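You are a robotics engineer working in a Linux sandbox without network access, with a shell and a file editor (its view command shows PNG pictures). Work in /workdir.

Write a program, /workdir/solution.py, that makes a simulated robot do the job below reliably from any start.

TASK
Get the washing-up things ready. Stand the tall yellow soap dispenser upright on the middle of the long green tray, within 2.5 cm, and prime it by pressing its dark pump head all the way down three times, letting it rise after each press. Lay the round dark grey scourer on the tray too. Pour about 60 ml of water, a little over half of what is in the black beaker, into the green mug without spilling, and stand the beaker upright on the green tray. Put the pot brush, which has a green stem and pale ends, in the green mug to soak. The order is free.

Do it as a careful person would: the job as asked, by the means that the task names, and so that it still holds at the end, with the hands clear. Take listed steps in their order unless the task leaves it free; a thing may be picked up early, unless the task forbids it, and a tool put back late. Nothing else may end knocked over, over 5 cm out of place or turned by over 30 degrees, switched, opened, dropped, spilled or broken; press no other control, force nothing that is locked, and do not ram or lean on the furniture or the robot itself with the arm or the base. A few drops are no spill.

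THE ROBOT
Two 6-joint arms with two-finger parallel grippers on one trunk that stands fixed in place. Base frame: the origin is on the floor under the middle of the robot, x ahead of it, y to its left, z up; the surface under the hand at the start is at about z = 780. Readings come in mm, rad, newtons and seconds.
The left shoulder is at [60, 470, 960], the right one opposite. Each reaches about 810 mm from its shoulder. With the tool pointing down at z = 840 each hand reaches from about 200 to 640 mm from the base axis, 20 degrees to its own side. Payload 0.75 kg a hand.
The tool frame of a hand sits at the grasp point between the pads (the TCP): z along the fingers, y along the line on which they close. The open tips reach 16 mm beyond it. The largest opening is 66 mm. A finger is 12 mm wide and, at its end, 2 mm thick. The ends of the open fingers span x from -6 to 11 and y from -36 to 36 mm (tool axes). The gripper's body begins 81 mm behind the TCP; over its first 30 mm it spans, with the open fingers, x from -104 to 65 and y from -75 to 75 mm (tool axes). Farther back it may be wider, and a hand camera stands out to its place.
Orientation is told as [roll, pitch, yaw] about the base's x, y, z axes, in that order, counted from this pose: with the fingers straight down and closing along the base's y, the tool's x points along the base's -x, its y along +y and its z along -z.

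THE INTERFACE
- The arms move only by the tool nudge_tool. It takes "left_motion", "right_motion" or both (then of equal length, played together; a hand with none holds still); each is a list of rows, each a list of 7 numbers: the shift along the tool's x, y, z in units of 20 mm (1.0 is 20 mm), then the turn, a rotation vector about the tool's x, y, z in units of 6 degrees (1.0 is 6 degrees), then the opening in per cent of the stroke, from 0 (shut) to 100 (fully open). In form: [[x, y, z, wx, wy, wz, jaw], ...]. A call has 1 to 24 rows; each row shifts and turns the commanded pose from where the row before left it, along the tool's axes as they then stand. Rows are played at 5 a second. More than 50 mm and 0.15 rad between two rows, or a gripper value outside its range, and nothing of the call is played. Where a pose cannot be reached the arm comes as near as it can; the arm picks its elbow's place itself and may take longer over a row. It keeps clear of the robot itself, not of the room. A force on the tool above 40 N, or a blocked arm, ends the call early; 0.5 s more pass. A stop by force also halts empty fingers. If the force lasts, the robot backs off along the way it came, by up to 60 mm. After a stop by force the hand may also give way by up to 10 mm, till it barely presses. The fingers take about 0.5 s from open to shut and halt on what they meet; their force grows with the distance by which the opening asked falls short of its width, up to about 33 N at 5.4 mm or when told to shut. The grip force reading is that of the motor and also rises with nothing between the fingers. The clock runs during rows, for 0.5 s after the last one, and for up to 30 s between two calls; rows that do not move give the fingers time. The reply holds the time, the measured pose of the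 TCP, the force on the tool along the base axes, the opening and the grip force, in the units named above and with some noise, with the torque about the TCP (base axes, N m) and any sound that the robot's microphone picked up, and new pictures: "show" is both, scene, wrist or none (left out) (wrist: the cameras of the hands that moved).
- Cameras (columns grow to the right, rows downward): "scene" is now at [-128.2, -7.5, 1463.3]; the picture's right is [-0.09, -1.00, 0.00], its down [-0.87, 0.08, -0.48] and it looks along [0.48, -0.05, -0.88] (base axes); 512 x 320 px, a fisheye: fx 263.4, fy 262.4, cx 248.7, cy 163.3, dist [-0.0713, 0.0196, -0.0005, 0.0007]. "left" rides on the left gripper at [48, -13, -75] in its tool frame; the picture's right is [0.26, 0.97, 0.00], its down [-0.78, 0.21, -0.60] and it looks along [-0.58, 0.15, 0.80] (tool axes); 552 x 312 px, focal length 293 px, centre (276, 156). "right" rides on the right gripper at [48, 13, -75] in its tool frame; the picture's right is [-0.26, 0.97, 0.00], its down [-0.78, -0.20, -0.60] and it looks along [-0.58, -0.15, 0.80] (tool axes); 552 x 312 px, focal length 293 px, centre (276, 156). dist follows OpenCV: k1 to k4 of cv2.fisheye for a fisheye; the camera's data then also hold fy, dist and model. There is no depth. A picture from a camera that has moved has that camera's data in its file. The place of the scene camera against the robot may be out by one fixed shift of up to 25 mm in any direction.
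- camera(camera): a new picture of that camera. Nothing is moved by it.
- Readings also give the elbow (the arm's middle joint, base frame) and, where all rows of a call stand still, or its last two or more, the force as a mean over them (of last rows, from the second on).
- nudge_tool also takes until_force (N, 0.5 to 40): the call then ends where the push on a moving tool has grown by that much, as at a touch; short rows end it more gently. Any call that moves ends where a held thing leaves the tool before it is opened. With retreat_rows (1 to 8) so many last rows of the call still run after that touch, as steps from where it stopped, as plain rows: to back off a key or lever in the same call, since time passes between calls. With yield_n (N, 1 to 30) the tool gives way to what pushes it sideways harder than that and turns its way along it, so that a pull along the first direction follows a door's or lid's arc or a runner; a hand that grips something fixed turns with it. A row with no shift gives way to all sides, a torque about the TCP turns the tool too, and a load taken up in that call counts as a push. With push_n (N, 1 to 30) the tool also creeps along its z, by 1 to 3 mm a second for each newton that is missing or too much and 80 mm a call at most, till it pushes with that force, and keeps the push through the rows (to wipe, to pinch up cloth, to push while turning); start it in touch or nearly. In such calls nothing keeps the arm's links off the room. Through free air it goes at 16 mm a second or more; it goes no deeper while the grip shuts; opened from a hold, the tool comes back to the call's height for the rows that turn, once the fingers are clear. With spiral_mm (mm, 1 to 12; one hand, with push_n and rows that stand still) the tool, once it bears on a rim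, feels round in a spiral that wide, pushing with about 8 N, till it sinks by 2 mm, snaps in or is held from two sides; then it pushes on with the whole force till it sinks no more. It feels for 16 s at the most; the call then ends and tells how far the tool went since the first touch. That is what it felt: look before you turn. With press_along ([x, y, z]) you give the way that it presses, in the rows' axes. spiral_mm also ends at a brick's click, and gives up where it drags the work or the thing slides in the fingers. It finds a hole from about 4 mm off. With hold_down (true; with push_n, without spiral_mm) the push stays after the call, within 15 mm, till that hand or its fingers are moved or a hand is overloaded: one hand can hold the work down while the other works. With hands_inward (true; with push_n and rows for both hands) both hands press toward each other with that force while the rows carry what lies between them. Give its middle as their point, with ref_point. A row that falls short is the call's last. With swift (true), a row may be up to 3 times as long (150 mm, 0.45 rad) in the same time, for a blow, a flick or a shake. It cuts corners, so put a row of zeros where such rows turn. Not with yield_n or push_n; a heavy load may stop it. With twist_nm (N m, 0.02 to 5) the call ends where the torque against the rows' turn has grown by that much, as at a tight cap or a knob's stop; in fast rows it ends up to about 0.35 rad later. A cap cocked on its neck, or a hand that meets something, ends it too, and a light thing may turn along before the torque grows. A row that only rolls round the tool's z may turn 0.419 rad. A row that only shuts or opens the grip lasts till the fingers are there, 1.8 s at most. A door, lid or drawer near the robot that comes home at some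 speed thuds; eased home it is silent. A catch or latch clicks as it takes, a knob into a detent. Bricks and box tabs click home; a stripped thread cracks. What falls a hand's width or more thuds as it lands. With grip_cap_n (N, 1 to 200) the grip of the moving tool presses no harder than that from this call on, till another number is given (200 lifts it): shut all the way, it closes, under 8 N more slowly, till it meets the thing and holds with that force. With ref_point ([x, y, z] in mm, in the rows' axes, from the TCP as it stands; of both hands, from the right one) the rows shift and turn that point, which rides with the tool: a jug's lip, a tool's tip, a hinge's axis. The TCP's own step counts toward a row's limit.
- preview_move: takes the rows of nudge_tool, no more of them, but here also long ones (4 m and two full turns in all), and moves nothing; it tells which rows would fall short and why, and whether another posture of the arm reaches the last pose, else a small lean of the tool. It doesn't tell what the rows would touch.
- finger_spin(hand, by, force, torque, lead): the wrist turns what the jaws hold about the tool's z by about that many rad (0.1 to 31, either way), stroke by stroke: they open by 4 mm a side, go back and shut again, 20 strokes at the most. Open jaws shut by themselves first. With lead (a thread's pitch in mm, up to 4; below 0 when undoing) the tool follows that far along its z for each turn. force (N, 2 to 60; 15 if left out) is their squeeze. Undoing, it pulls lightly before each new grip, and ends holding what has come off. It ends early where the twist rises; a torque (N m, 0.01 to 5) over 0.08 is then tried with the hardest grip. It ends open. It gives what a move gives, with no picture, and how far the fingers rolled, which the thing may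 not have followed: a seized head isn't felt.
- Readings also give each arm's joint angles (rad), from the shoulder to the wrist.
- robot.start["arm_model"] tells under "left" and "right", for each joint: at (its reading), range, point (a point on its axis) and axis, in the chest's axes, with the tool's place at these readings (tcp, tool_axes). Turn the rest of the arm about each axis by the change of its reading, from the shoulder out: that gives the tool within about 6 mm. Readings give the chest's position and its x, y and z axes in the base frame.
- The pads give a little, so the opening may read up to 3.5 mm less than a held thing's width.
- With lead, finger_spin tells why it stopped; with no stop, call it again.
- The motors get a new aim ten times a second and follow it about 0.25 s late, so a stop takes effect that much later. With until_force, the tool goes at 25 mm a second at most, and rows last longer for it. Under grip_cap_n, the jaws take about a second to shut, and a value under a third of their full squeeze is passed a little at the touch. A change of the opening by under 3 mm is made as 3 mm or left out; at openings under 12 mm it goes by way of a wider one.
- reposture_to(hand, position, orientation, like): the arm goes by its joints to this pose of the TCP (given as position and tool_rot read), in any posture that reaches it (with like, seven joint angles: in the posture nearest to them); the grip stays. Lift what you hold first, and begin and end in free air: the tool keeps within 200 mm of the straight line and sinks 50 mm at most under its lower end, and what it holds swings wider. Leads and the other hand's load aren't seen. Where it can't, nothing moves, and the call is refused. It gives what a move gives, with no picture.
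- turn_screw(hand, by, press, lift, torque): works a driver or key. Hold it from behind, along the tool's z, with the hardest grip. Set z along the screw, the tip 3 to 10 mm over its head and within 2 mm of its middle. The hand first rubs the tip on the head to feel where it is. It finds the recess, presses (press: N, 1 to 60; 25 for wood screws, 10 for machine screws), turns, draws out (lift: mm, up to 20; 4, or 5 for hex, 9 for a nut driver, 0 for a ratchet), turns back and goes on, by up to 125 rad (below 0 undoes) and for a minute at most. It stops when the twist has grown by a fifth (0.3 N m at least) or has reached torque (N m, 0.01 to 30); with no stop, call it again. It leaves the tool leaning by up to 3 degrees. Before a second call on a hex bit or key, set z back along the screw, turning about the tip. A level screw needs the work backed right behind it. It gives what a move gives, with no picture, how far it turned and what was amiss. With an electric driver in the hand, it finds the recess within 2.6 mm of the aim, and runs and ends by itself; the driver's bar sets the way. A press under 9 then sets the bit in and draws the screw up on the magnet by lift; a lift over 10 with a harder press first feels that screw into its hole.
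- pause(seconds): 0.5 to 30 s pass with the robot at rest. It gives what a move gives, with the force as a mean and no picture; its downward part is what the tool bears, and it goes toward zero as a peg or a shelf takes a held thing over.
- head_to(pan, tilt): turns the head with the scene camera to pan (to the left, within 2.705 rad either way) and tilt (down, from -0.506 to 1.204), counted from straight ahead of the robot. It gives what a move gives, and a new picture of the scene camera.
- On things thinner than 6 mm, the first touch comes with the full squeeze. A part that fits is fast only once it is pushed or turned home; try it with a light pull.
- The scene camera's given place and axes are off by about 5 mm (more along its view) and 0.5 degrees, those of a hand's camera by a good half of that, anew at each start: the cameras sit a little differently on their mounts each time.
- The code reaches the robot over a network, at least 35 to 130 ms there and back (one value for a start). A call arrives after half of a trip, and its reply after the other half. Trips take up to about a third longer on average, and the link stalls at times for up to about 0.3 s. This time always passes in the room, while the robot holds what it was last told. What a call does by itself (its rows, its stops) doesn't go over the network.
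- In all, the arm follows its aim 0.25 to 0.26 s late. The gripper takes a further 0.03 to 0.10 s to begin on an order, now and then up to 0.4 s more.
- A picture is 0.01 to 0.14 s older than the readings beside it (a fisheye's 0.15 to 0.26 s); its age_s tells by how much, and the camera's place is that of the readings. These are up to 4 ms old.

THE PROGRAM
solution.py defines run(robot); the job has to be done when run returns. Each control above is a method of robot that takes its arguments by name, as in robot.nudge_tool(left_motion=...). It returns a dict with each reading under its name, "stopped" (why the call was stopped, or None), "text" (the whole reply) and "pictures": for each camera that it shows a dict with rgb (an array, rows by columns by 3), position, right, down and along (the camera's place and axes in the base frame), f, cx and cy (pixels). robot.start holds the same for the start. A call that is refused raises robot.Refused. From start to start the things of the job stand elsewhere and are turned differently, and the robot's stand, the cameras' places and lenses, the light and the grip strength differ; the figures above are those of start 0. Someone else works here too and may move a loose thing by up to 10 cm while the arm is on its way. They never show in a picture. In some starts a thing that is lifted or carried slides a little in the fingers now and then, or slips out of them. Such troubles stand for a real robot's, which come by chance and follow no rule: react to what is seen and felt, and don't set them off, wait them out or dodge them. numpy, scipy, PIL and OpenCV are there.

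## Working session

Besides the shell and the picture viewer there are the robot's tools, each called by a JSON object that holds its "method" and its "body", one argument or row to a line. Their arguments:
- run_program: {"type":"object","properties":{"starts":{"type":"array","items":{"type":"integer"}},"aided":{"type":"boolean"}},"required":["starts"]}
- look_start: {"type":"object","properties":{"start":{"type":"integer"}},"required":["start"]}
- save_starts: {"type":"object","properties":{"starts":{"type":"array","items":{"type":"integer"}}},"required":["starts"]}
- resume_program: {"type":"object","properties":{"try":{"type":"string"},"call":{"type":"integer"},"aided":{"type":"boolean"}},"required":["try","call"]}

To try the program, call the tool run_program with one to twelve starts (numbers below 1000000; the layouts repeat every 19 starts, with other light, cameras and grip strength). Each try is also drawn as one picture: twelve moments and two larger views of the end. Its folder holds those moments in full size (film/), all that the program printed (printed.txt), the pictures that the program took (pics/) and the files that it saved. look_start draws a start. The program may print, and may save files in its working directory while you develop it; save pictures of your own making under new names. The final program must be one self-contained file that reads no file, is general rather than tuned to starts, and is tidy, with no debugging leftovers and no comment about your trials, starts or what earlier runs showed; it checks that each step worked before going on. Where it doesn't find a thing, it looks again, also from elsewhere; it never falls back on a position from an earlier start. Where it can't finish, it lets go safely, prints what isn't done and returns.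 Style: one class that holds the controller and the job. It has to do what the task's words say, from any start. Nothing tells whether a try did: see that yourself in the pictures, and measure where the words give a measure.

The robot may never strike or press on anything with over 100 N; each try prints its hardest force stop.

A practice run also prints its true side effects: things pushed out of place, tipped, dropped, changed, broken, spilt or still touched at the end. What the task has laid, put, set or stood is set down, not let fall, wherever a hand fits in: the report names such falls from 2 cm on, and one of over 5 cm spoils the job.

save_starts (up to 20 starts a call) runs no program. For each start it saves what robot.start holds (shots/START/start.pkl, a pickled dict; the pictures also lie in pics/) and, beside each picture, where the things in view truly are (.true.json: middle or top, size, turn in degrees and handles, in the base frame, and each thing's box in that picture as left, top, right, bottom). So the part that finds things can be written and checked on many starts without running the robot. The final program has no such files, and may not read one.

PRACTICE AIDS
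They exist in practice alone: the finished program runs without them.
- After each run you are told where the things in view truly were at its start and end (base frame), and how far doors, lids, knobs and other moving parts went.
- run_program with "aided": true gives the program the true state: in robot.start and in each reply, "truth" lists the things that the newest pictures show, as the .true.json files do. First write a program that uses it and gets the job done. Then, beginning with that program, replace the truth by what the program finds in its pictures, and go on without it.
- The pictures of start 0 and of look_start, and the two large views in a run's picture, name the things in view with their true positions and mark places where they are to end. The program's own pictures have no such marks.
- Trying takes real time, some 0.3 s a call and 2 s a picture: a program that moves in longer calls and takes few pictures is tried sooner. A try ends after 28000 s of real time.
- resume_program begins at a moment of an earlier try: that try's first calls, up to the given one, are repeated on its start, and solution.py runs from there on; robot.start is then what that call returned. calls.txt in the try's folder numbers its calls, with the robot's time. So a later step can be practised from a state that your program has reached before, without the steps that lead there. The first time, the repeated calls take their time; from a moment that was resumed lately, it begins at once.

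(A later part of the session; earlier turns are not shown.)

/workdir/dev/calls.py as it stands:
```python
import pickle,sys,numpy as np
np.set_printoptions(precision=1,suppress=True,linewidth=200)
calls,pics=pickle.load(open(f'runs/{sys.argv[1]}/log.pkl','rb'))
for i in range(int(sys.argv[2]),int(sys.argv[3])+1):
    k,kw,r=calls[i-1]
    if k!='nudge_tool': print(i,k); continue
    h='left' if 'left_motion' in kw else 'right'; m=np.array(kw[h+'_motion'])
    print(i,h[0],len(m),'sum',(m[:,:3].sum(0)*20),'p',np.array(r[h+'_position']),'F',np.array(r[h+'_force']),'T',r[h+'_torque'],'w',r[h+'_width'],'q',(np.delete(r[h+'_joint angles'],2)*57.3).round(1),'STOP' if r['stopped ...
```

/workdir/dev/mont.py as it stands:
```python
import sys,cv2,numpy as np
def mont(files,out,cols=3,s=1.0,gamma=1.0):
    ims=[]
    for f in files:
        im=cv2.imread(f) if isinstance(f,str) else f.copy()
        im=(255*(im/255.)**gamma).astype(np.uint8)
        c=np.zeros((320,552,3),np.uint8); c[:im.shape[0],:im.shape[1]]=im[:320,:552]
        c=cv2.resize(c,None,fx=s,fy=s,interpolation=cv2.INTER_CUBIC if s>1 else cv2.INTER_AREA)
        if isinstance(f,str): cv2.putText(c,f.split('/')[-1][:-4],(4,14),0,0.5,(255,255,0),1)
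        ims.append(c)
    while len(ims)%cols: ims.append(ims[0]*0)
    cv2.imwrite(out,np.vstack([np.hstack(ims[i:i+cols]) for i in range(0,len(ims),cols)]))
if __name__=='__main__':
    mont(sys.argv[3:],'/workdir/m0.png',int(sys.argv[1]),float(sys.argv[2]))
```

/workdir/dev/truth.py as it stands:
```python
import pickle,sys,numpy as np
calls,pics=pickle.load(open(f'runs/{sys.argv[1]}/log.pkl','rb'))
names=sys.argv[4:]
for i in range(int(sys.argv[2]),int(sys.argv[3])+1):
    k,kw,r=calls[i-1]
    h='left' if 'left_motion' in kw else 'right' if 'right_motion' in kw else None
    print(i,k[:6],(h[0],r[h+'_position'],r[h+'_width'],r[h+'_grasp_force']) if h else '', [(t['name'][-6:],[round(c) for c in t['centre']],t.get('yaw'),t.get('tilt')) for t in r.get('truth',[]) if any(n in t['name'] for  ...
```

```bash
cd /workdir; grep -h "TRUE.*in hand" runs/0[2-4]*/log.txt /dev/null | head -0; grep "TRUE.*in hand" runs/0[2-4]*/log.txt | cut -c1-150; ls runs/041_start23/film; ls runs/041_start23/pics | head -30
```

```text
runs/020_start3/log.txt: 37   TRUE beaker in hand [-3.  -4.7  4.6] tilt 0.2 w 52.9 z 58.5
runs/020_start5/log.txt: 90   TRUE beaker in hand [  48.    41.1 -117.1] tilt 83.0 w 0.0 z -14.5
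runs/020_start6/log.txt: 30   TRUE beaker in hand [-11.   -2.8   4.3] tilt -2.6 w 57.0 z 83.5
runs/020_start6/log.txt: 33   TRUE beaker in hand [13.3  2.6 -3.5] tilt 2.6 w 57.0 z 105.5
runs/020_start7/log.txt: 32   TRUE beaker in hand [-1.4 -1.4  1.1] tilt 3.6 w 57.4 z 2.5
runs/020_start8/log.txt: 37   TRUE beaker in hand [-5.2  4.7  1.7] tilt 0.6 w 51.8 z 35.5
runs/020_start8/log.txt:101   TRUE scourer in hand [  51.6  -56.1 -107.4] tilt 10.8 w 0.0 z 4.0
runs/020_start8/log.txt:168   TRUE scourer in hand [0.8 0.5 1. ] tilt 4.3 w 53.2 z 2.0
runs/021_start11/log.txt: 88   TRUE beaker in hand [-7.5  0.6  4.5] tilt 0.7 w 52.3 z 230.5
runs/021_start5/log.txt: 62   TRUE dispenser in hand [-9.6 -1.2 -4.4] tilt -0.5 w 21.6 z 19.5
runs/021_start5/log.txt:102   TRUE beaker in hand [-6.   1.9  4.1] tilt 1.5 w 52.2 z 137.5
runs/023_start12/log.txt: 27   TRUE scourer in hand [-7.2  4.5  2.3] tilt -0.4 w 53.0 z 36.0
runs/023_start12/log.txt:238   TRUE brush in hand [-8.   0.1  0.5] tilt -0.9 w 14.7 z 111.0
runs/024_start1/log.txt: 69   TRUE beaker in hand [-6.7  0.9 -2. ] tilt -0.2 w 55.4 z 93.5
runs/024_start11/log.txt: 43   TRUE beaker in hand [-7.1  1.5  2.3] tilt 2.5 w 51.2 z 36.5
runs/024_start12/log.txt: 31   TRUE scourer in hand [-5.8  3.1  2.7] tilt 1.7 w 53.0 z 37.0
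runs/024_start12/log.txt:143   TRUE brush in hand [-7.9  0.1  1. ] tilt -0.2 w 12.5 z 137.0
runs/024_start14/log.txt: 31   TRUE scourer in hand [-6.7  1.9 -0.9] tilt 0.8 w None z 49.0
runs/024_start7/log.txt: 74   TRUE beaker in hand [1.1 7.1 0.7] tilt -0.1 w 53.9 z 48.5
runs/025_start1/log.txt: 37   TRUE beaker in hand [-7.3  5.2  0.7] tilt 0.8 w 52.4 z 37.5
runs/041_start22/log.txt: 31   TRUE beaker in hand [  2.7   0.2 -26.9] tilt 20.4 w 57.3 z 13.5
runs/041_start22/log.txt: 32   TRUE beaker in hand [-3.8 -0.8 25.3] tilt 21.6 w 56.6 z 45.5
runs/041_start22/log.txt: 42   TRUE beaker in hand [-1.4  0.7  1.8] tilt 15.2 w 56.6 z 5.5
runs/041_start22/log.txt: 94   TRUE dispenser in hand [ -3.   -1.  -27.5] tilt 1.4 w 4.6 z -16.5
runs/041_start22/log.txt: 95   TRUE dispenser in hand [-0.5 -0.2 26.1] tilt 1.9 w 4.6 z 19.5
runs/041_start23/log.txt: 26   TRUE dispenser in hand [ -9.   -4.  -17.4] tilt 5.4 w 23.1 z -5.5
runs/041_start23/log.txt: 28   TRUE dispenser in hand [-3.6 -1.7 39.3] tilt 5.8 w 23.1 z 34.5
runs/041_start23/log.txt:215   TRUE scourer in hand [-4.6  2.9 -5.5] tilt 10.6 w 51.4 z 45.0
runs/041_start25/log.txt: 82   TRUE brush in hand [ 6.1  2.3 -3. ] tilt 3.7 w 14.9 z 32.0
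runs/041_start26/log.txt: 67   TRUE beaker in hand [  2.6  -4.7 -32. ] tilt 15.4 w 58.2 z 5.5
runs/041_start26/log.txt: 68   TRUE beaker in hand [-0.9  0.5 24.8] tilt 15.0 w 58.2 z 5.5
runs/041_start26/log.txt:153   TRUE brush in hand [-6.5 -3.2  1.7] tilt -0.9 w 11.8 z 4.0
runs/041_start33/log.txt: 82   TRUE beaker in hand [-7.4 -3.3  2.6] tilt 0.9 w 52.7 z 88.5
runs/041_start33/log.txt:116   TRUE brush in hand [ 0.   5.  -3.4] tilt 7.8 w 12.2 z 30.0
runs/041_start33/log.txt:163   TRUE dispenser in hand [-12.5   5.4  -3.7] tilt -3.2 w 20.9 z 43.5
runs/041_start33/log.txt:169   TRUE dispenser in hand [-3.7  5.5  0.1] tilt 2.0 w 19.4 z -16.5
runs/041_start33/log.txt:245   TRUE brush in hand [ 2.  -2.   1.2] tilt 17.3 w 10.4 z 47.0
runs/041_start33/log.txt:251   TRUE brush in hand [ 3.  -1.4 27.8] tilt 14.7 w 9.7 z 170.0
runs/041_start33/log.txt:259   TRUE brush in hand [-4.8 -5.2  0.1] tilt 12.7 w 9.9 z 80.0
runs/041_start33/log.txt:298   TRUE brush in hand [ 8.  -7.  -1.1] tilt 8.3 w 10.3 z 50.0
00_0s.png
01_26s.png
02_45s.png
03_76s.png
04_104s.png
05_136s.png
06_171s.png
07_218s.png
08_269s.png
09_336s.png
10_372s.png
11_406s.png
000_left.json
000_left.png
000_right.json
000_right.png
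000_scene.json
000_scene.png
003_scene.json
003_scene.png
004_scene.json
004_scene.png
005_left.json
005_left.png
006_right.json
006_right.png
009_left.json
009_left.png
013_right.json
013_right.png
015_scene.json
015_scene.png
018_left.json
018_left.png
020_left.json
020_left.png
024_scene.json
024_scene.png
025_left.json
025_left.png
027_left.json
027_left.png
```

```bash
cd /workdir; cat runs/041_start33/printed.txt | cut -c1-600; awk '$1>=108 && $1<=200' runs/041_start33/log.txt | cut -c1-200
```

```text
Trying again: the left arm is held up.
Trying again: the left arm is held up.
Trying again: the left arm is held up.
Trying again: the left arm is held up.
Trying again: the left hand does not get to its goal.
All is done.
scoR beaR beaker 112.0ml mug 59.4ml bruR moved:mug@122:10 disL stop@156:stopped in r stop@157:stopped in r stop@158:stopped in r stop@159:stopped in r stop@160:stopped in r stop@161:stopped in r stop@162:stopped in r stop@163:stopped in r slid:dis@163:14 stop@164:stopped in r stop@165:stopped in r stop@166:stopped in r stop@167:stopped in r moved:bru@194:28 moved:bru@195:44 disR bruR moved:mug@247:99 moved:mug@248:49 regrip:bru@250 slid:bru@251:28 regrip:bru@252 moved:mug@271:13 bruR moved:mug@298:29 slid:bru@298:11 moved:mug@300:113 moved:mug@301:10 calls 367 t 615 cpu 46
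108 look right tra 0.76/0.4 dis 0.79/0.5 mug 0.82/0.8 bea 0.56/0.5 bru 0.71/1.0 sco 0.77/1.0  | 
108 PICK_UP brush right cost 0.0 dip 80
109  glide r 1 at [ 291. -189.  940.] miss [-0.9  0.7 -0.7] q [ 48.  -0. 114.   5.  57. -16.] w 65.5
110 look scene tra 0.89/0.7 dis 0.91/1.0 mug 0.91/1.0 bea 0.83/1.0 bru 0.84/0.5 sco 0.88/1.0  | 
111 look right dis 0.60/0.6 mug 0.74/0.9 bea 0.56/1.0 bru 0.72/0.5  | 
112  glide r 2 at [ 293. -187.  923.] miss [-0.4  0.   1.1] q [ 48.   1. 116.   5.  53. -16.] w 65.5
113 look right dis 0.59/0.5 mug 0.75/0.9 bea 0.65/0.6 bru 0.64/0.7  | 
114  glide r 4 at [ 297. -181.  877.] miss [ 0.2 -0.5  0.1] q [ 49.   7. 118.   5.  45. -17.] w 65.5
115  jaw r 0 11.9
116   TRUE brush in hand [ 0.   5.  -3.4] tilt 7.8 w 12.2 z 30.0
116  glide r 3 at [ 295. -181.  910.] miss [-0.8 -0.5 -1.7] q [ 49.   4. 116.   4.  52. -16.] w 12.2
117   grip brush -0.00/0.0
117 look scene tra 0.89/0.6 dis 0.92/1.0 mug 0.89/0.9 bea 0.82/1.0 sco 0.88/1.0  | bru[-0.3 -3.5]
117 PUT_DOWN right
119  glide r 2 at [ 405.  -75. 1010.] miss [ 1.1 -1.1 -0.4] q [48. 27. 62.  1. 81.  2.] w 12.2
119 CONFIRM mug right
120   grip brush 0.37/0.3
120 look scene tra 0.91/0.4 dis 0.93/1.0 mug 0.88/0.8 bea 0.83/1.0  | bru[-0.4 -2. ]
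121   TRUE mug loose [4. 1. 2.] tilt 5.0 w None z 2.5
122   TRUE mug loose [6. 7. 5.] tilt 14.0 w None z 7.5
122  glide r 9 at [402. -75. 909.] miss [-1.  -0.6  0.9] q [48. 30. 77.  1. 64.  3.] w 12.2
122 LOWER right
124   TRUE mug loose [-4. -2. -7.] tilt 0.0 w None z 0.5
130  sink [3.6, 5.3, 3.2, 4.4, 3.2, 3.1, 0.8, 0.3] drift [  1.9   1.9 -23.9] z 9.0 F [6.7, 7.1, 14.0]
131 LET_GO right
132  jaw r 36 36.2
133  glide r 6 at [396. -83. 947.] miss [ 0.3  0.4 -1.3] q [48. 25. 76.  1. 68.  3.] w 36.2
134  glide r 1 at [ 291. -471. 1179.] miss [ 1.4 -1.5 -1.2] q [ -1. -19.  87.   1. 114.   2.] w 36.2
135  jaw r 66.0 66.1
135 TAKE_STOCK
136 look scene tra 0.91/0.7 dis 0.91/1.0 mug 0.61/0.8 bea 0.83/1.0 bru 0.44/0.6 sco 0.83/1.0  | mug[-4.9 -6.3] bru[-4.1 -6.4]
136 BRING dispenser left cost 0.1 dip 3
138  glide l 1 at [ 451.   66. 1029.] miss [ 0.5 -2.  -0.1] q [46. 39. 38. -1. 91.  3.] w 66.1
139 look left tra 0.93/0.8 mug!0.08/0.2 bea 0.79/0.9 bru 0.64/0.4 sco 0.92/1.0  | mug[-5.  -6.8] bru[-3.8 -7.2]
139 EXAMINE left dispenser
140  glide l 2 at [ 363.  205. 1063.] miss [-0.7 -0.6 -0.5] q [41.  7. 81.  0. 89.  3.] w 66.1
141 look left tra 0.91/0.6 dis 0.73/1.0 bea 0.76/0.9 sco 0.94/1.0  | mug[-5.  -6.8] bru[-4.  -6.9]
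141 PICK_UP dispenser left cost 0.1 dip 3
143  glide l 2 at [380. 175. 985.] miss [0.4 2.3 1.3] q [  67.   14.  129. -107.   71.  144.] w 66.1
144 look scene tra 0.94/0.7 mug 0.67/0.8 bea 0.84/1.0 bru 0.42/0.6 sco 0.84/1.0  | mug[-3.9 -4.3] bru[-3.4 -6.2]
145 look left   | mug[-3.9 -4.4] bru[-3.3 -6.2]
146  glide l 3 at [408. 170. 981.] miss [-1.2 -1.  -1.6] q [  63.   17.  126. -112.   68.  145.] w 66.1
147  glide l 1 at [410. 172. 982.] miss [ 1.2  1.1 -0.6] q [  63.   17.  126. -112.   68.  145.] w 66.1
148 look left dis 0.56/0.2  | mug[-3.9 -4.4] bru[-3.2 -6.2]
149  glide l 3 at [444. 170. 981.] miss [-0.2  0.2  0.1] q [  58.   19.  122. -115.   65.  145.] w 66.1
150  jaw l 0 22.0
151  glide l 3 at [ 445.  172. 1009.] miss [-1.   2.4 -7. ] q [  58.   14.  121. -112.   62.  138.] w 22.0
152   grip dispenser 0.52/0.2
152 look scene tra 0.86/0.7 mug 0.72/0.8 bea 0.67/1.0 bru 0.48/0.6 sco 0.84/1.0  | dis[-0.4  2.7] bru[-1.5 -5.5]
152 PUT_DOWN left
156   STOP stopped in row 6 (left hand): the force on the tool passed its limit at 40 N (the readings are from after the stop); the commanded pose is now the measured one []
156  glide l 3 at [ 585.  -28. 1006.] miss [ -7.1 -10.6 -24.5] q [  53.   49.   59. -107.   36.  114.] w 22.0
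157   STOP stopped in row 15 (left hand): the force on the tool passed its limit at 40 N (the readings are from after the stop); the commanded pose is now the measured one []
157  glide l 1 at [ 595.  -25. 1017.] miss [  2.5  -7.3 -13.6] q [  52.   49.   58. -108.   34.  114.] w 22.0
158   STOP stopped in row 6 (left hand): the force on the tool passed its limit at 40 N (the readings are from after the stop); the commanded pose is now the measured one []
158  glide l 1 at [ 596.  -26. 1028.] miss [ 4.  -8.7 -2.4] q [  51.   49.   56. -109.   34.  114.] w 22.0
158 SETBACK in put_down the left arm is held up
158 SETBACK in bring the left arm is held up
158 SET_ASIDE left
158 PUT_DOWN left
159   STOP stopped in row 16 (left hand): the force on the tool passed its limit at 40 N (the readings are from after the stop); the commanded pose is now the measured one []
159  glide l 2 at [ 590.  -38. 1035.] miss [187.4 -85.9   8.8] q [  52.   49.   57. -114.   33.  121.] w 22.0
160   STOP stopped in row 8 (left hand): the force on the tool passed its limit at 40 N (the readings are from after the stop); the commanded pose is now the measured one []
160  glide l 2 at [ 588.  -39. 1043.] miss [185.6 -87.4  16.2] q [  52.   49.   56. -116.   33.  122.] w 22.0
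161   STOP stopped in row 15 (left hand): the force on the tool passed its limit at 40 N (the readings are from after the stop); the commanded pose is now the measured one []
161  glide l 3 at [ 580.  -46. 1047.] miss [177.3 -94.1  20.4] q [  53.   49.   57. -118.   35.  125.] w 22.0
161 SETBACK in put_down the left arm is held up
161 SETBACK in set_aside the left arm is held up
161 SET_ASIDE left
161 PUT_DOWN left
162   STOP stopped in row 7 (left hand): the force on the tool passed its limit at 40 N (the readings are from after the stop); the commanded pose is now the measured one []
162  glide l 1 at [ 578.  -49. 1054.] miss [75.7 53.1 28.1] q [  53.   49.   56. -119.   35.  126.] w 22.0
163   STOP stopped in row 22 (left hand): the force on the tool passed its limit at 40 N (the readings are from after the stop); the commanded pose is now the measured one []
163   TRUE dispenser in hand [-12.5   5.4  -3.7] tilt -3.2 w 20.9 z 43.5
163  glide l 1 at [ 569.  -60. 1047.] miss [66.2 42.1 20.3] q [  54.   49.   57. -122.   33.  129.] w 20.9
164   STOP stopped in row 24 (left hand): the force on the tool passed its limit at 40 N (the readings are from after the stop); the commanded pose is now the measured one []
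164  glide l 1 at [ 550.  -81. 1038.] miss [48.1 20.9 11.5] q [  55.   48.   59. -127.   30.  133.] w 20.9
164 SETBACK in put_down the left arm is held up
164 SETBACK in set_aside the left arm is held up
164 SET_ASIDE left
164 PUT_DOWN left
165   STOP stopped in row 15 (left hand): the force on the tool passed its limit at 40 N (the readings are from after the stop); the commanded pose is now the measured one []
165  glide l 2 at [ 551.  -77. 1037.] miss [ 147.7 -125.7   10.5] q [  55.   48.   60. -128.   32.  134.] w 20.9
166   STOP stopped in row 15 (left hand): the force on the tool passed its limit at 40 N (the readings are from after the stop); the commanded pose is now the measured one []
166  glide l 2 at [ 548.  -74. 1031.] miss [ 144.8 -122.7    5. ] q [  55.   48.   61. -130.   34.  137.] w 20.9
167   STOP stopped in row 16 (left hand): the force on the tool passed its limit at 40 N (the readings are from after the stop); the commanded pose is now the measured one []
167  glide l 3 at [ 546.  -74. 1024.] miss [ 143.5 -122.8   -2.6] q [  55.   48.   61. -125.   33.  132.] w 20.9
167 SETBACK in put_down the left arm is held up
167 SETBACK in set_aside the left arm is held up
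167 SET_ASIDE left
167 PUT_DOWN left
169   TRUE dispenser in hand [-3.7  5.5  0.1] tilt 2.0 w 19.4 z -16.5
169  glide l 1 at [ 504. -105.  987.] miss [  1.2  -3.9 -39.6] q [  61.   50.   59. -110.   34.  115.] w 19.4
169 CONFIRM tray left
170   grip dispenser 0.00/0.0
170 look scene mug 0.69/0.5 bea 0.69/0.3  | dis[13.3  0. ] bru[-2.8 -5.6]
171  glide r 1 at [ 525. -271. 1043.] miss [ 0.  -1.5 -2.1] q [ 16.  25.  59.  17.  89. -65.] w 66.1
172   grip dispenser -0.05/0.6
172 look right tra 0.82/0.7 mug 0.41/0.3 bea 0.59/0.6 sco 0.73/1.0  | dis[13.6  0.7] bru[-2.9 -5.6]
173  glide r 1 at [ 291. -470. 1180.] miss [ 0.6 -0.1 -0.4] q [ -1. -20.  87.   1. 113.   2.] w 66.1
176  glide l 4 at [ 504. -102.  986.] miss [  1.2  -1.  -40.1] q [  61.   50.   61. -110.   33.  116.] w 19.3
179  glide l 4 at [ 502. -102.  986.] miss [ -0.8  -0.6 -40.2] q [  61.   49.   62. -110.   33.  116.] w 19.3
182  glide l 4 at [ 504. -103.  988.] miss [  1.7  -2.  -38.5] q [  61.   50.   60. -108.   33.  114.] w 19.3
184  glide l 4 at [ 504. -101.  986.] miss [  1.1   0.3 -40.2] q [  61.   49.   61. -111.   34.  116.] w 19.3
187  glide l 4 at [ 504. -106.  992.] miss [  0.8  -4.2 -34. ] q [  61.   50.   60. -109.   33.  114.] w 19.3
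187 SETBACK in put_down the left hand does not get to its goal
187 SETBACK in set_aside the left hand does not get to its goal
187 SET_ASIDE left
187 LOWER left
191  sink [6.7, -0.2, -0.1, -0.2] drift [-0.1 -0.6 -6.3] z 4.8 F [2.8, -5.0, 10.2]
192 LET_GO left
193  jaw l 66 66.1
194   TRUE mug loose [-5.  3.  4.] tilt 7.0 w None z 4.5
194   TRUE brush loose [-25.  12.   4.] tilt 27.0 w None z 8.0
194  glide l 6 at [447. -74. 957.] miss [  0.3   0.5 -34. ] q [  65.   42.   81. -118.   42.  128.] w 66.1
195   TRUE mug loose [ 7. -2. -4.] tilt 0.0 w None z 0.5
195   TRUE brush loose [ 34. -28.  -2.] tilt 22.0 w None z 6.0
196  glide l 2 at [ 295.  455. 1170.] miss [  4.8 -14.7  -9.9] q [  7. -18.  88.  -4. 112.   5.] w 66.1
196 TAKE_STOCK
197 look scene tra 0.96/0.5 dis 0.90/0.5 mug 0.80/0.8 bea 0.82/1.0 bru 0.53/0.4 sco 0.85/0.4  | dis[8.8 1.8] bru[18.  -7.1] MOVED ['brush [ 31.  -18.   -4.1]']
197 BRING dispenser right cost 0.8 dip 3
199  glide r 1 at [ 429.  -57. 1029.] miss [-2.3 -0.4 -0.2] q [49. 37. 40. -3. 93. 27.] w 66.1
200 look right tra 0.91/0.4 dis 0.84/0.6 bea 0.57/0.7 sco 0.99/0.4  | bru[17.7 -7.1]
200 EXAMINE right dispenser
```

View /workdir/runs/041_start33/film.png

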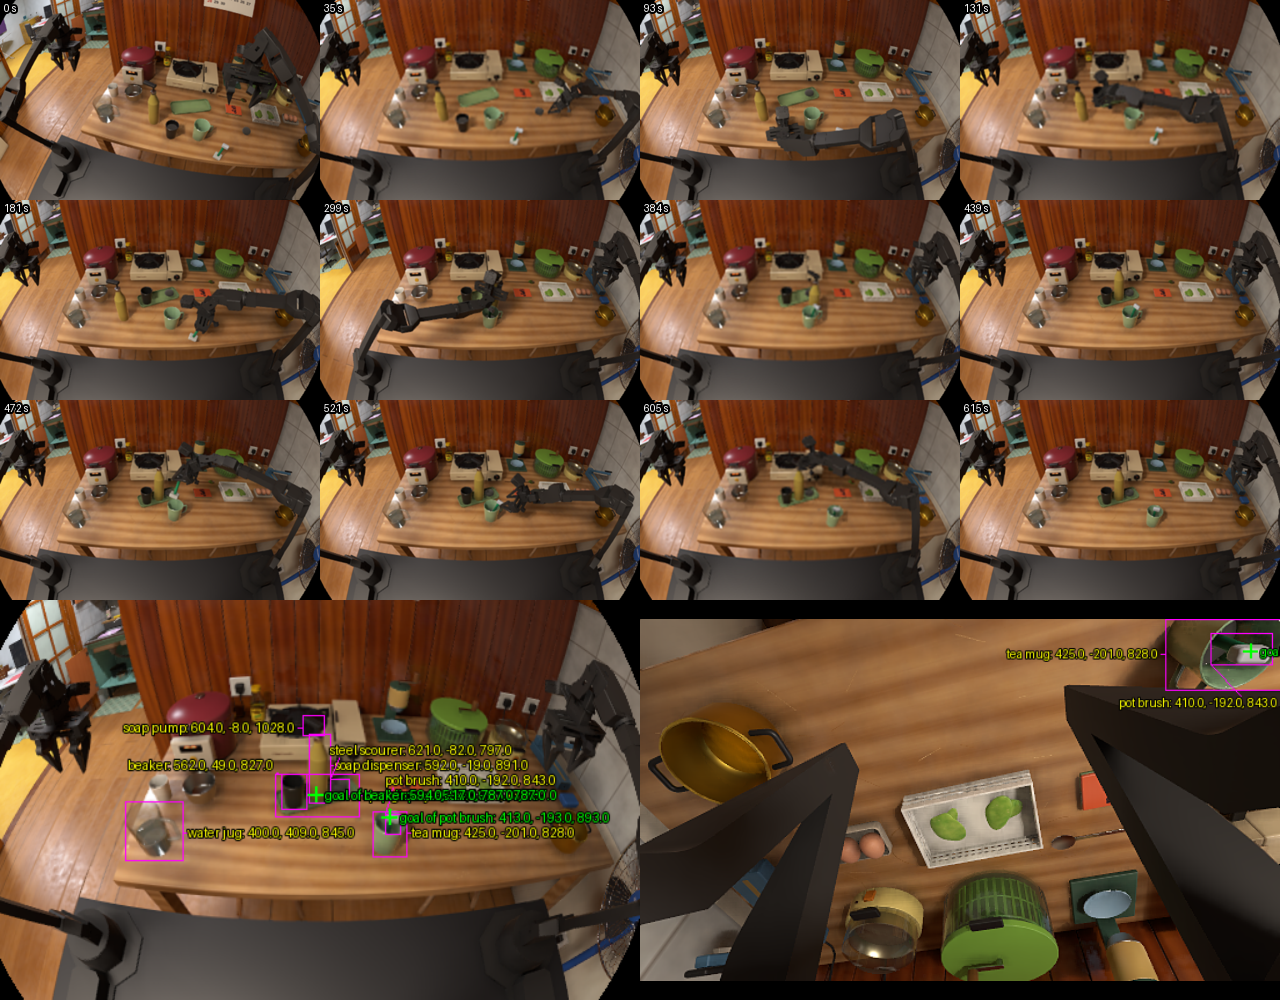

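```bash
cd /workdir; awk '$1>=222 && $1<=312' runs/041_start33/log.txt | cut -c1-190; python3 dev/truth.py 041_start33 113 125 brush mug | cut -c1-200;  python3 dev/calls.py 041_start33 150 170 | cut -c1-200
```

```text
226  sink [3.5, 3.2, 3.8, 4.0, 4.7, 4.1, 4.0, 2.2, 0.0, 0.1] drift [ -1.1   0.1 -29.8] z 4.1 F [-1.5, -2.8, 5.0]
227 LET_GO right
228  jaw r 66 66.1
229  glide r 6 at [ 534.  -39. 1005.] miss [ 1.3 -2.6  6. ] q [  52.   31.   85. -102.   37.  118.] w 66.1
231  glide r 1 at [ 289. -473. 1181.] miss [-1.2 -2.7  0.8] q [ -1. -20.  87.   1. 114.   2.] w 66.1
231 TAKE_STOCK
232 look scene tra 0.90/0.5 dis 0.84/0.9 mug 0.85/0.8 bea 0.83/0.9 bru 0.65/0.4 sco 0.87/0.8  | bru[19.  -5.4]
232 BRING brush right cost 12.3 dip 38
232 EXAMINE right mug
233  glide r 1 at [ 304. -112. 1027.] miss [ 0.5 -2.6 -0.9] q [56. 14. 78.  0. 87. 25.] w 66.1
234 look right tra 0.77/0.5 dis 0.76/0.8 mug 0.69/0.9 bea 0.63/1.0 bru 0.40/0.5 sco 0.94/1.0  | bru[19.1 -4.6]
234 EXAMINE right brush
235  glide r 1 at [ 391. -318. 1144.] miss [0.6 0.6 2.1] q [ 19.   0.  74.  11. 102. -66.] w 66.1
236 look right tra 0.80/0.4 dis 0.85/0.5 mug 0.70/0.8 bea 0.67/0.7 bru 0.20/0.5  | bru[19.1 -4.4]
236 PICK_UP brush right cost 10.3 dip 38
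237  glide r 1 at [ 413. -126.  921.] miss [-3.9 -1.1 -3.1] q [  36.   12.  119.   89.   21. -103.] w 66.1
238 look scene tra 0.88/0.5 dis 0.79/0.9 mug 0.90/0.8 bea 0.88/0.9 sco 0.89/0.7  | bru[19.  -4.5]
239 look right tra 0.75/0.3 dis 0.72/0.7 mug!0.50/0.3 bea 0.67/0.7 bru 0.24/0.4 sco 0.78/1.0  | bru[19.2 -4.4]
240  glide r 2 at [ 423. -113.  910.] miss [-1.  -0.9 -1.6] q [  36.   16.  115.   91.   20. -103.] w 66.1
241  glide r 1 at [ 425. -111.  911.] miss [ 0.7  0.6 -0.6] q [  37.   16.  115.   92.   19. -105.] w 66.1
242 look right dis 0.69/0.7 mug!0.43/0.2 bea 0.67/0.6 bru 0.36/0.4 sco 0.76/1.0  | bru[19.2 -4.4]
243  glide r 4 at [440. -80. 883.] miss [-1.3 -0.4 -0.1] q [  39.   24.  109.  100.   18. -112.] w 66.1
244  jaw r 0 11.0
245   TRUE brush in hand [ 2.  -2.   1.2] tilt 17.3 w 10.4 z 47.0
245  glide r 3 at [438. -79. 925.] miss [-1.1 -1.   4.8] q [ 39.  19. 107.  81.  19. -92.] w 10.4
246   grip brush 0.00/0.0
246 look scene tra 0.75/0.3 dis 0.79/0.9 mug 0.92/0.7 bea 0.88/0.9 sco 0.64/0.3  | bru[15.2 -2.7]
246 PUT_DOWN right
247   TRUE mug loose [ 81. -57.  -5.] tilt 56.0 w None z -4.5
248   TRUE mug loose [-38.  30.   5.] tilt 0.0 w None z 0.5
249  glide r 3 at [ 410.  -58. 1019.] miss [1.2 1.2 0.7] q [ 36.  15.  93.  57.  46. -77.] w 9.7
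249 CONFIRM mug right
250   grip brush 0.06/0.3 CHANGED [  0.5   5.6 -27.5] [-0. -3. -0.]
250 look scene tra 0.73/0.3 dis 0.74/0.6 mug 0.79/0.6 bea 0.87/0.9  | bru[12.4  7.6] MOVED ['mug [ 45.6 -26.3   0. ]']
251   TRUE brush in hand [ 3.  -1.4 27.8] tilt 14.7 w 9.7 z 170.0
251  glide r 2 at [ 457.  -84. 1047.] miss [-2.7  0.2  1. ] q [ 35.  13.  89.  41.  41. -52.] w 9.7
251 CONFIRM mug right
252   grip brush 0.08/0.5 CHANGED [ 5.2 13.   2.3] [-0. -6. -0.]
252 look scene tra 0.73/0.3 dis 0.80/0.9 mug 0.84/0.7 bea 0.87/0.9 sco 0.55/0.3  | bru[16.5 11.9]
253  glide r 1 at [ 459.  -85. 1041.] miss [ 0.4  0.4 -1.3] q [ 36.  15.  84.  31.  46. -42.] w 9.7
253 CONFIRM mug right
254   grip brush 0.49/0.5
254 look scene tra 0.72/0.3 dis 0.79/0.9 mug 0.85/0.7 bea 0.87/0.9  | bru[13.5  1.9]
256   TRUE mug loose [-5.  2.  4.] tilt 6.0 w None z 4.5
256  glide r 9 at [462. -80. 963.] miss [ 2.8  4.8 22.6] q [ 36.  20.  94.  44.  32. -57.] w 10.1
256 LOWER right
257   TRUE mug loose [-2.  3.  2.] tilt 10.0 w None z 6.5
259   TRUE brush in hand [-4.8 -5.2  0.1] tilt 12.7 w 9.9 z 80.0
262   TRUE mug loose [-2.  2.  2.] tilt 13.0 w None z 8.5
266   TRUE mug loose [-4.  2.  2.] tilt 17.0 w None z 10.5
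268   TRUE mug loose [-3.  2.  1.] tilt 20.0 w None z 11.5
271   TRUE mug loose [  7.   1. -11.] tilt 0.0 w None z 0.5
277   TRUE mug loose [1. 3. 1.] tilt 3.0 w None z 1.5
280   TRUE mug loose [1. 3. 0.] tilt 3.0 w None z 1.5
280  sink [4.6, 0.8, 3.7, 3.8, 4.1, 5.0, 3.9, 3.4, 4.0, 4.1, 3.7, 4.4, 2.3, 1.7, 9.3, 3.0, 4.1, 3.2, 2.7, 1.5, 3.5, 1.8, 0.1, 0.2] drift [  4.2   2.  -78.8] z -24.9 F [-0.3, -3.2, 16.0]
281 LET_GO right
282   TRUE mug loose [ 4. -2.  1.] tilt 7.0 w None z 2.5
282  jaw r 36 35.5
283   TRUE mug loose [ 0.  2. -2.] tilt 0.0 w None z 0.5
283   TRUE brush loose [-3. -2. -3.] tilt 21.0 w None z 9.0
283  glide r 6 at [ 444. -123.  929.] miss [ 0.5 -0.   5.7] q [ 33.  16. 108.  63.  26. -80.] w 35.6
284  glide r 1 at [ 289. -472. 1182.] miss [-1.2 -2.2  2.2] q [ -1. -20.  86.   1. 113.   1.] w 35.6
285  jaw r 66.0 65.7
285 TAKE_STOCK
286 look scene tra 0.90/0.4 dis 0.81/0.9 mug 0.69/0.8 bea 0.86/0.9 bru 0.74/0.4 sco 0.88/0.6  | bru[ 14.1 -10.8] MOVED ['mug [-6.5 17.4  0. ]', 'brush [  0. -28.  -4.]']
286 BRING brush right cost 9.7 dip 38
286 EXAMINE right mug
287  glide r 1 at [ 338. -113. 1024.] miss [-1.3 -1.9 -3.8] q [52. 18. 73.  0. 88. 25.] w 65.7
288 look right tra 0.75/0.5 dis 0.80/0.9 mug 0.65/0.7 bea 0.64/1.0 bru 0.20/0.7 sco 0.94/1.0  | bru[ 9.  -9.7]
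288 EXAMINE right brush
289  glide r 1 at [ 375. -145.  994.] miss [-5.8  5.  -2.9] q [45. 18. 78.  2. 82.  4.] w 65.7
290 look right tra 0.67/0.3 dis 0.78/0.7 mug 0.72/0.6 bea 0.67/1.0 bru 0.10/0.7 sco 0.96/0.9  | bru[ 8.8 -9. ]
290 PICK_UP brush right cost 11.3 dip 38
291  glide r 2 at [ 433. -141.  926.] miss [-1.1  0.8  2.5] q [  35.   12.  119.   94.   16. -104.] w 65.7
292 look scene tra 0.88/0.4 dis 0.79/0.9 mug 0.77/0.7 bea 0.86/0.9 bru 0.10/0.2 sco 0.90/0.6  | bru[ 8.8 -9. ]
293 look right dis 0.66/0.6 mug!0.44/0.2 bea 0.75/0.4 bru 0.40/0.3 sco 0.77/0.9  | bru[ 8.8 -8.9]
294  glide r 2 at [ 442. -130.  913.] miss [-0.1 -0.8  1.3] q [  35.   15.  116.   97.   16. -107.] w 65.7
295 look right dis 0.68/0.6 mug!0.43/0.2 bea 0.62/0.5 bru 0.38/0.4 sco 0.78/1.0  | bru[ 8.8 -8.9]
296  glide r 4 at [ 464. -100.  884.] miss [ 1.5 -0.9  0.1] q [  37.   24.  109.  103.   14. -112.] w 65.7
297   TRUE mug loose [-6. -1.  0.] tilt 1.0 w None z 0.5
297  jaw r 0 13.9
298   TRUE mug loose [ 25. -14.   0.] tilt 0.0 w None z 0.5
298   TRUE brush in hand [ 8.  -7.  -1.1] tilt 8.3 w 10.3 z 50.0
298  glide r 3 at [466. -98. 927.] miss [0.3 0.5 7.2] q [ 37.  19. 107.  82.  14. -89.] w 10.3
299   grip brush -0.04/0.2
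299 look scene tra 0.76/0.3 dis 0.80/0.9 mug 0.92/0.5 bea 0.88/0.9 sco 0.65/0.3  | bru[ 3.8 -2.9] MOVED ['mug [ 13.2 -18.1   0. ]']
299 PUT_DOWN right
300   TRUE mug loose [ -50. -101.    0.] tilt 0.0 w None z 0.5
301   TRUE mug loose [6. 8. 0.] tilt 0.0 w None z 0.5
302  glide r 3 at [ 464.  -86. 1017.] miss [ 1.3  0.1 -2.5] q [ 31.  18.  89.  56.  46. -75.] w 10.1
302 CONFIRM mug right
303   grip brush 0.37/0.3
303 look scene tra 0.89/0.3 dis 0.80/0.9 mug 0.92/1.0 bea 0.88/0.9  | bru[ 4.3 -2. ] MOVED ['mug [-43.2 -95.3  -0. ]']
304  glide r 1 at [ 422. -180. 1023.] miss [0.9 1.  3.9] q [ 23.   2. 110.  60.  47. -83.] w 10.1
304 CONFIRM mug right
305   grip brush 0.31/0.4
305 look scene tra 0.90/0.5 dis 0.80/0.9 mug 0.93/0.8 bea 0.88/0.9 sco 0.88/0.7  | bru[ 3.5 -2.3]
306  glide r 1 at [ 419. -182. 1019.] miss [-0.7 -0.4 -0.5] q [ 23.   2. 111.  60.  46. -83.] w 10.1
308   TRUE mug loose [-3.  2.  0.] tilt 0.0 w None z 0.5
308  glide r 9 at [ 419. -184.  912.] miss [-1.2 -2.8 -5.6] q [  23.   13.  120.   80.   38. -110.] w 10.1
308 LOWER right
113 camera  [('ea mug', [406, -93, 828], -71.0, 0), (' brush', [295, -188, 839], 65.0, 0)]
114 nudge_ ('r', [297.6, -182.0, 878.0], 65.5, 0.1) [('ea mug', [406, -93, 828], -71.0, 0), (' brush', [295, -188, 839], 65.0, 0)]
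115 nudge_ ('r', [296.6, -181.5, 877.0], 11.9, 32.8) [('ea mug', [406, -93, 828], -71.0, 0), (' brush', [294, -187, 839], 65.0, 0)]
116 nudge_ ('r', [295.5, -181.9, 910.4], 12.2, 32.7) [('ea mug', [406, -93, 828], -71.0, 0), (' brush', [295, -183, 869], 66.0, 8)]
117 camera  [('ea mug', [406, -93, 828], -71.0, 0), (' brush', [295, -183, 869], 66.0, 8)]
118 nudge_ ('r', [321.8, -153.5, 997.4], 12.2, 33.1) [('ea mug', [406, -93, 828], -71.0, 0), (' brush', [321, -155, 956], 62.0, 7)]
119 nudge_ ('r', [405.7, -77.7, 1010.6], 12.2, 32.8) [('ea mug', [406, -93, 828], -71.0, 0), (' brush', [404, -78, 969], 49.0, 8)]
120 camera  [('ea mug', [406, -93, 828], -71.0, 0), (' brush', [404, -78, 969], 49.0, 8)]
121 nudge_ ('r', [405.8, -76.6, 960.2], 12.2, 33.0) [('ea mug', [410, -92, 830], -71.0, 5), (' brush', [406, -76, 919], 49.0, 11)]
122 nudge_ ('r', [403.9, -77.1, 909.9], 12.2, 33.3) [('ea mug', [416, -85, 835], -71.0, 14), (' brush', [403, -77, 869], 49.0, 11)]
123 nudge_ ('r', [403.0, -77.6, 906.3], 12.2, 32.9) [('ea mug', [415, -84, 835], -71.0, 14), (' brush', [402, -77, 865], 48.0, 10)]
124 nudge_ ('r', [403.5, -76.9, 901.0], 12.2, 32.9) [('ea mug', [412, -87, 828], -73.0, 0), (' brush', [403, -77, 860], 48.0, 10)]
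125 nudge_ ('r', [403.3, -77.3, 897.8], 12.2, 32.8) [('ea mug', [412, -87, 828], -73.0, 0), (' brush', [402, -77, 856], 48.0, 10)]
150 l 3 sum [0. 0. 0.] p [444.3 169.4 975.4] F [-6.9  9.1  4.2] T [-0.02, -0.15, 0.03] w 22.0 q [  57.5   19.3  121.4 -115.8   64.7  144.6] 
151 l 6 sum [-52.6   1.7  -3.7] p [ 443.2  171.2 1003.5] F [ -1.1   0.  -16.3] T [0.05, -0.39, 0.15] w 22.0 q [  57.5   14.4  120.8 -112.5   61.8  138.3] 
152 camera
153 l 9 sum [   9.7 -112.7   12.6] p [ 446.9   60.2 1009. ] F [-7.5 13.6 -1.2] T [0.0, -0.18, 0.26] w 22.0 q [  63.8   26.2   99.4 -105.9   60.2  127.4] 
154 l 9 sum [ -8.7 -77.1  77.2] p [ 508.5  -30.9 1005.9] F [-13.4  21.6  -1.6] T [0.03, -0.27, 0.28] w 22.0 q [  61.1   42.9   69.3 -101.6   50.3  114. ] 
155 l 24 sum [-63.  13.  46.] p [ 569.   -40.9 1004.6] F [ 13.2 -19.5 -18.6] T [-0.08, 0.06, 0.16] w 22.0 q [  54.6   49.1   58.6 -105.7   38.2  112.6] 
156 l 24 sum [48.9 27.7 13.2] p [ 583.   -31.7 1001.8] F [-11.4  13.3  -2.3] T [0.0, -0.2, 0.13] w 22.0 q [  52.6   49.    58.9 -107.1   35.5  113.7] STOP
157 l 24 sum [-64.6  18.4  -7. ] p [ 592.6  -28.5 1012.7] F [ 1.2 -1.2 -0.5] T [0.02, -0.14, 0.06] w 22.0 q [  51.5   48.9   57.6 -108.1   33.9  114.4] STOP
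158 l 18 sum [-21.5  11.8 -10.7] p [ 594.2  -30.  1023.9] F [-0.3 -0.3  0.1] T [0.08, -0.01, -0.19] w 22.0 q [  51.4   48.9   56.4 -108.5   33.9  114.5] STOP
159 l 24 sum [-66.5 -21.4 -27.2] p [ 587.8  -41.3 1030.7] F [-0.8  0.1 -0.8] T [0.16, -0.02, -0.18] w 22.0 q [  51.8   48.8   56.7 -114.5   32.6  120.6] STOP
160 l 24 sum [-75.3  -8.  -31.8] p [ 586.2  -42.8 1038. ] F [-7.5  8.  -1.3] T [0.07, -0.11, 0.18] w 22.0 q [  52.    48.8   56.3 -116.1   33.4  122.5] STOP
161 l 24 sum [-58.5 -15.7 -27.6] p [ 578.   -49.4 1042.1] F [-3.6  3.9 -1.4] T [0.07, -0.21, 0.26] w 22.0 q [  53.    48.7   56.6 -117.6   34.7  125.1] STOP
162 l 24 sum [-48.3 -28.1 -17.8] p [ 576.4  -52.2 1049.7] F [-5.6  6.3 -0.9] T [0.03, 0.23, -0.07] w 22.0 q [  53.1   48.7   56.  -119.1   34.7  126.2] STOP
163 l 24 sum [-47.  -27.2 -17. ] p [ 566.8  -62.9 1041.7] F [ 0.8 -1.2 -1.5] T [-0.01, -0.31, 0.26] w 20.9 q [  53.7   48.6   57.3 -122.3   33.1  129.2] STOP
164 l 24 sum [-48.6 -28.4 -17.4] p [ 548.4  -83.7 1032.6] F [ 2.3 -2.3 -0.3] T [0.17, 0.14, -0.34] w 20.9 q [  54.7   48.4   58.7 -127.4   29.8  133. ] STOP
165 l 24 sum [-85.6   8.2 -29.9] p [ 548.6  -79.6 1031.5] F [ 0.3 -1.5 -2.2] T [-0.1, -0.28, 0.23] w 20.9 q [  54.8   48.4   59.6 -128.1   31.7  134.5] STOP
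166 l 24 sum [-113.8    2.4  -27.6] p [ 545.9  -76.5 1025.9] F [ 1.  -3.2 -1.2] T [-0.07, -0.32, 0.24] w 20.9 q [  55.1   48.3   61.4 -129.7   34.   136.8] STOP
167 l 24 sum [-101.3   -0.6  -14. ] p [ 544.3  -76.7 1018.5] F [-4.5  5.4 -1.3] T [-0.09, -0.22, 0.24] w 20.9 q [  55.4   48.2   61.4 -125.5   33.   132.1] STOP
168 l 24 sum [-69.8 -39.  -29.4] p [ 504.4 -104.3 1012.6] F [ 16.1 -26.8 -24.9] T [-0.01, 0.02, -0.14] w 19.4 q [  60.5   48.1   59.8 -111.8   34.1  117. ] 
169 l 13 sum [56.9 -3.2 -1.5] p [ 501.2 -108.3  982.5] F [-2.8  6.6 10.2] T [-0.06, 0.36, -0.28] w 19.4 q [  61.    50.4   59.5 -109.6   33.9  114.7] 
170 camera
```

```bash
cd /workdir; python3 dev/mont.py 3 1.15 runs/041_start33/ov/{108,111,113,120,136,139}_*.jpg
```

```text
(no output)
```

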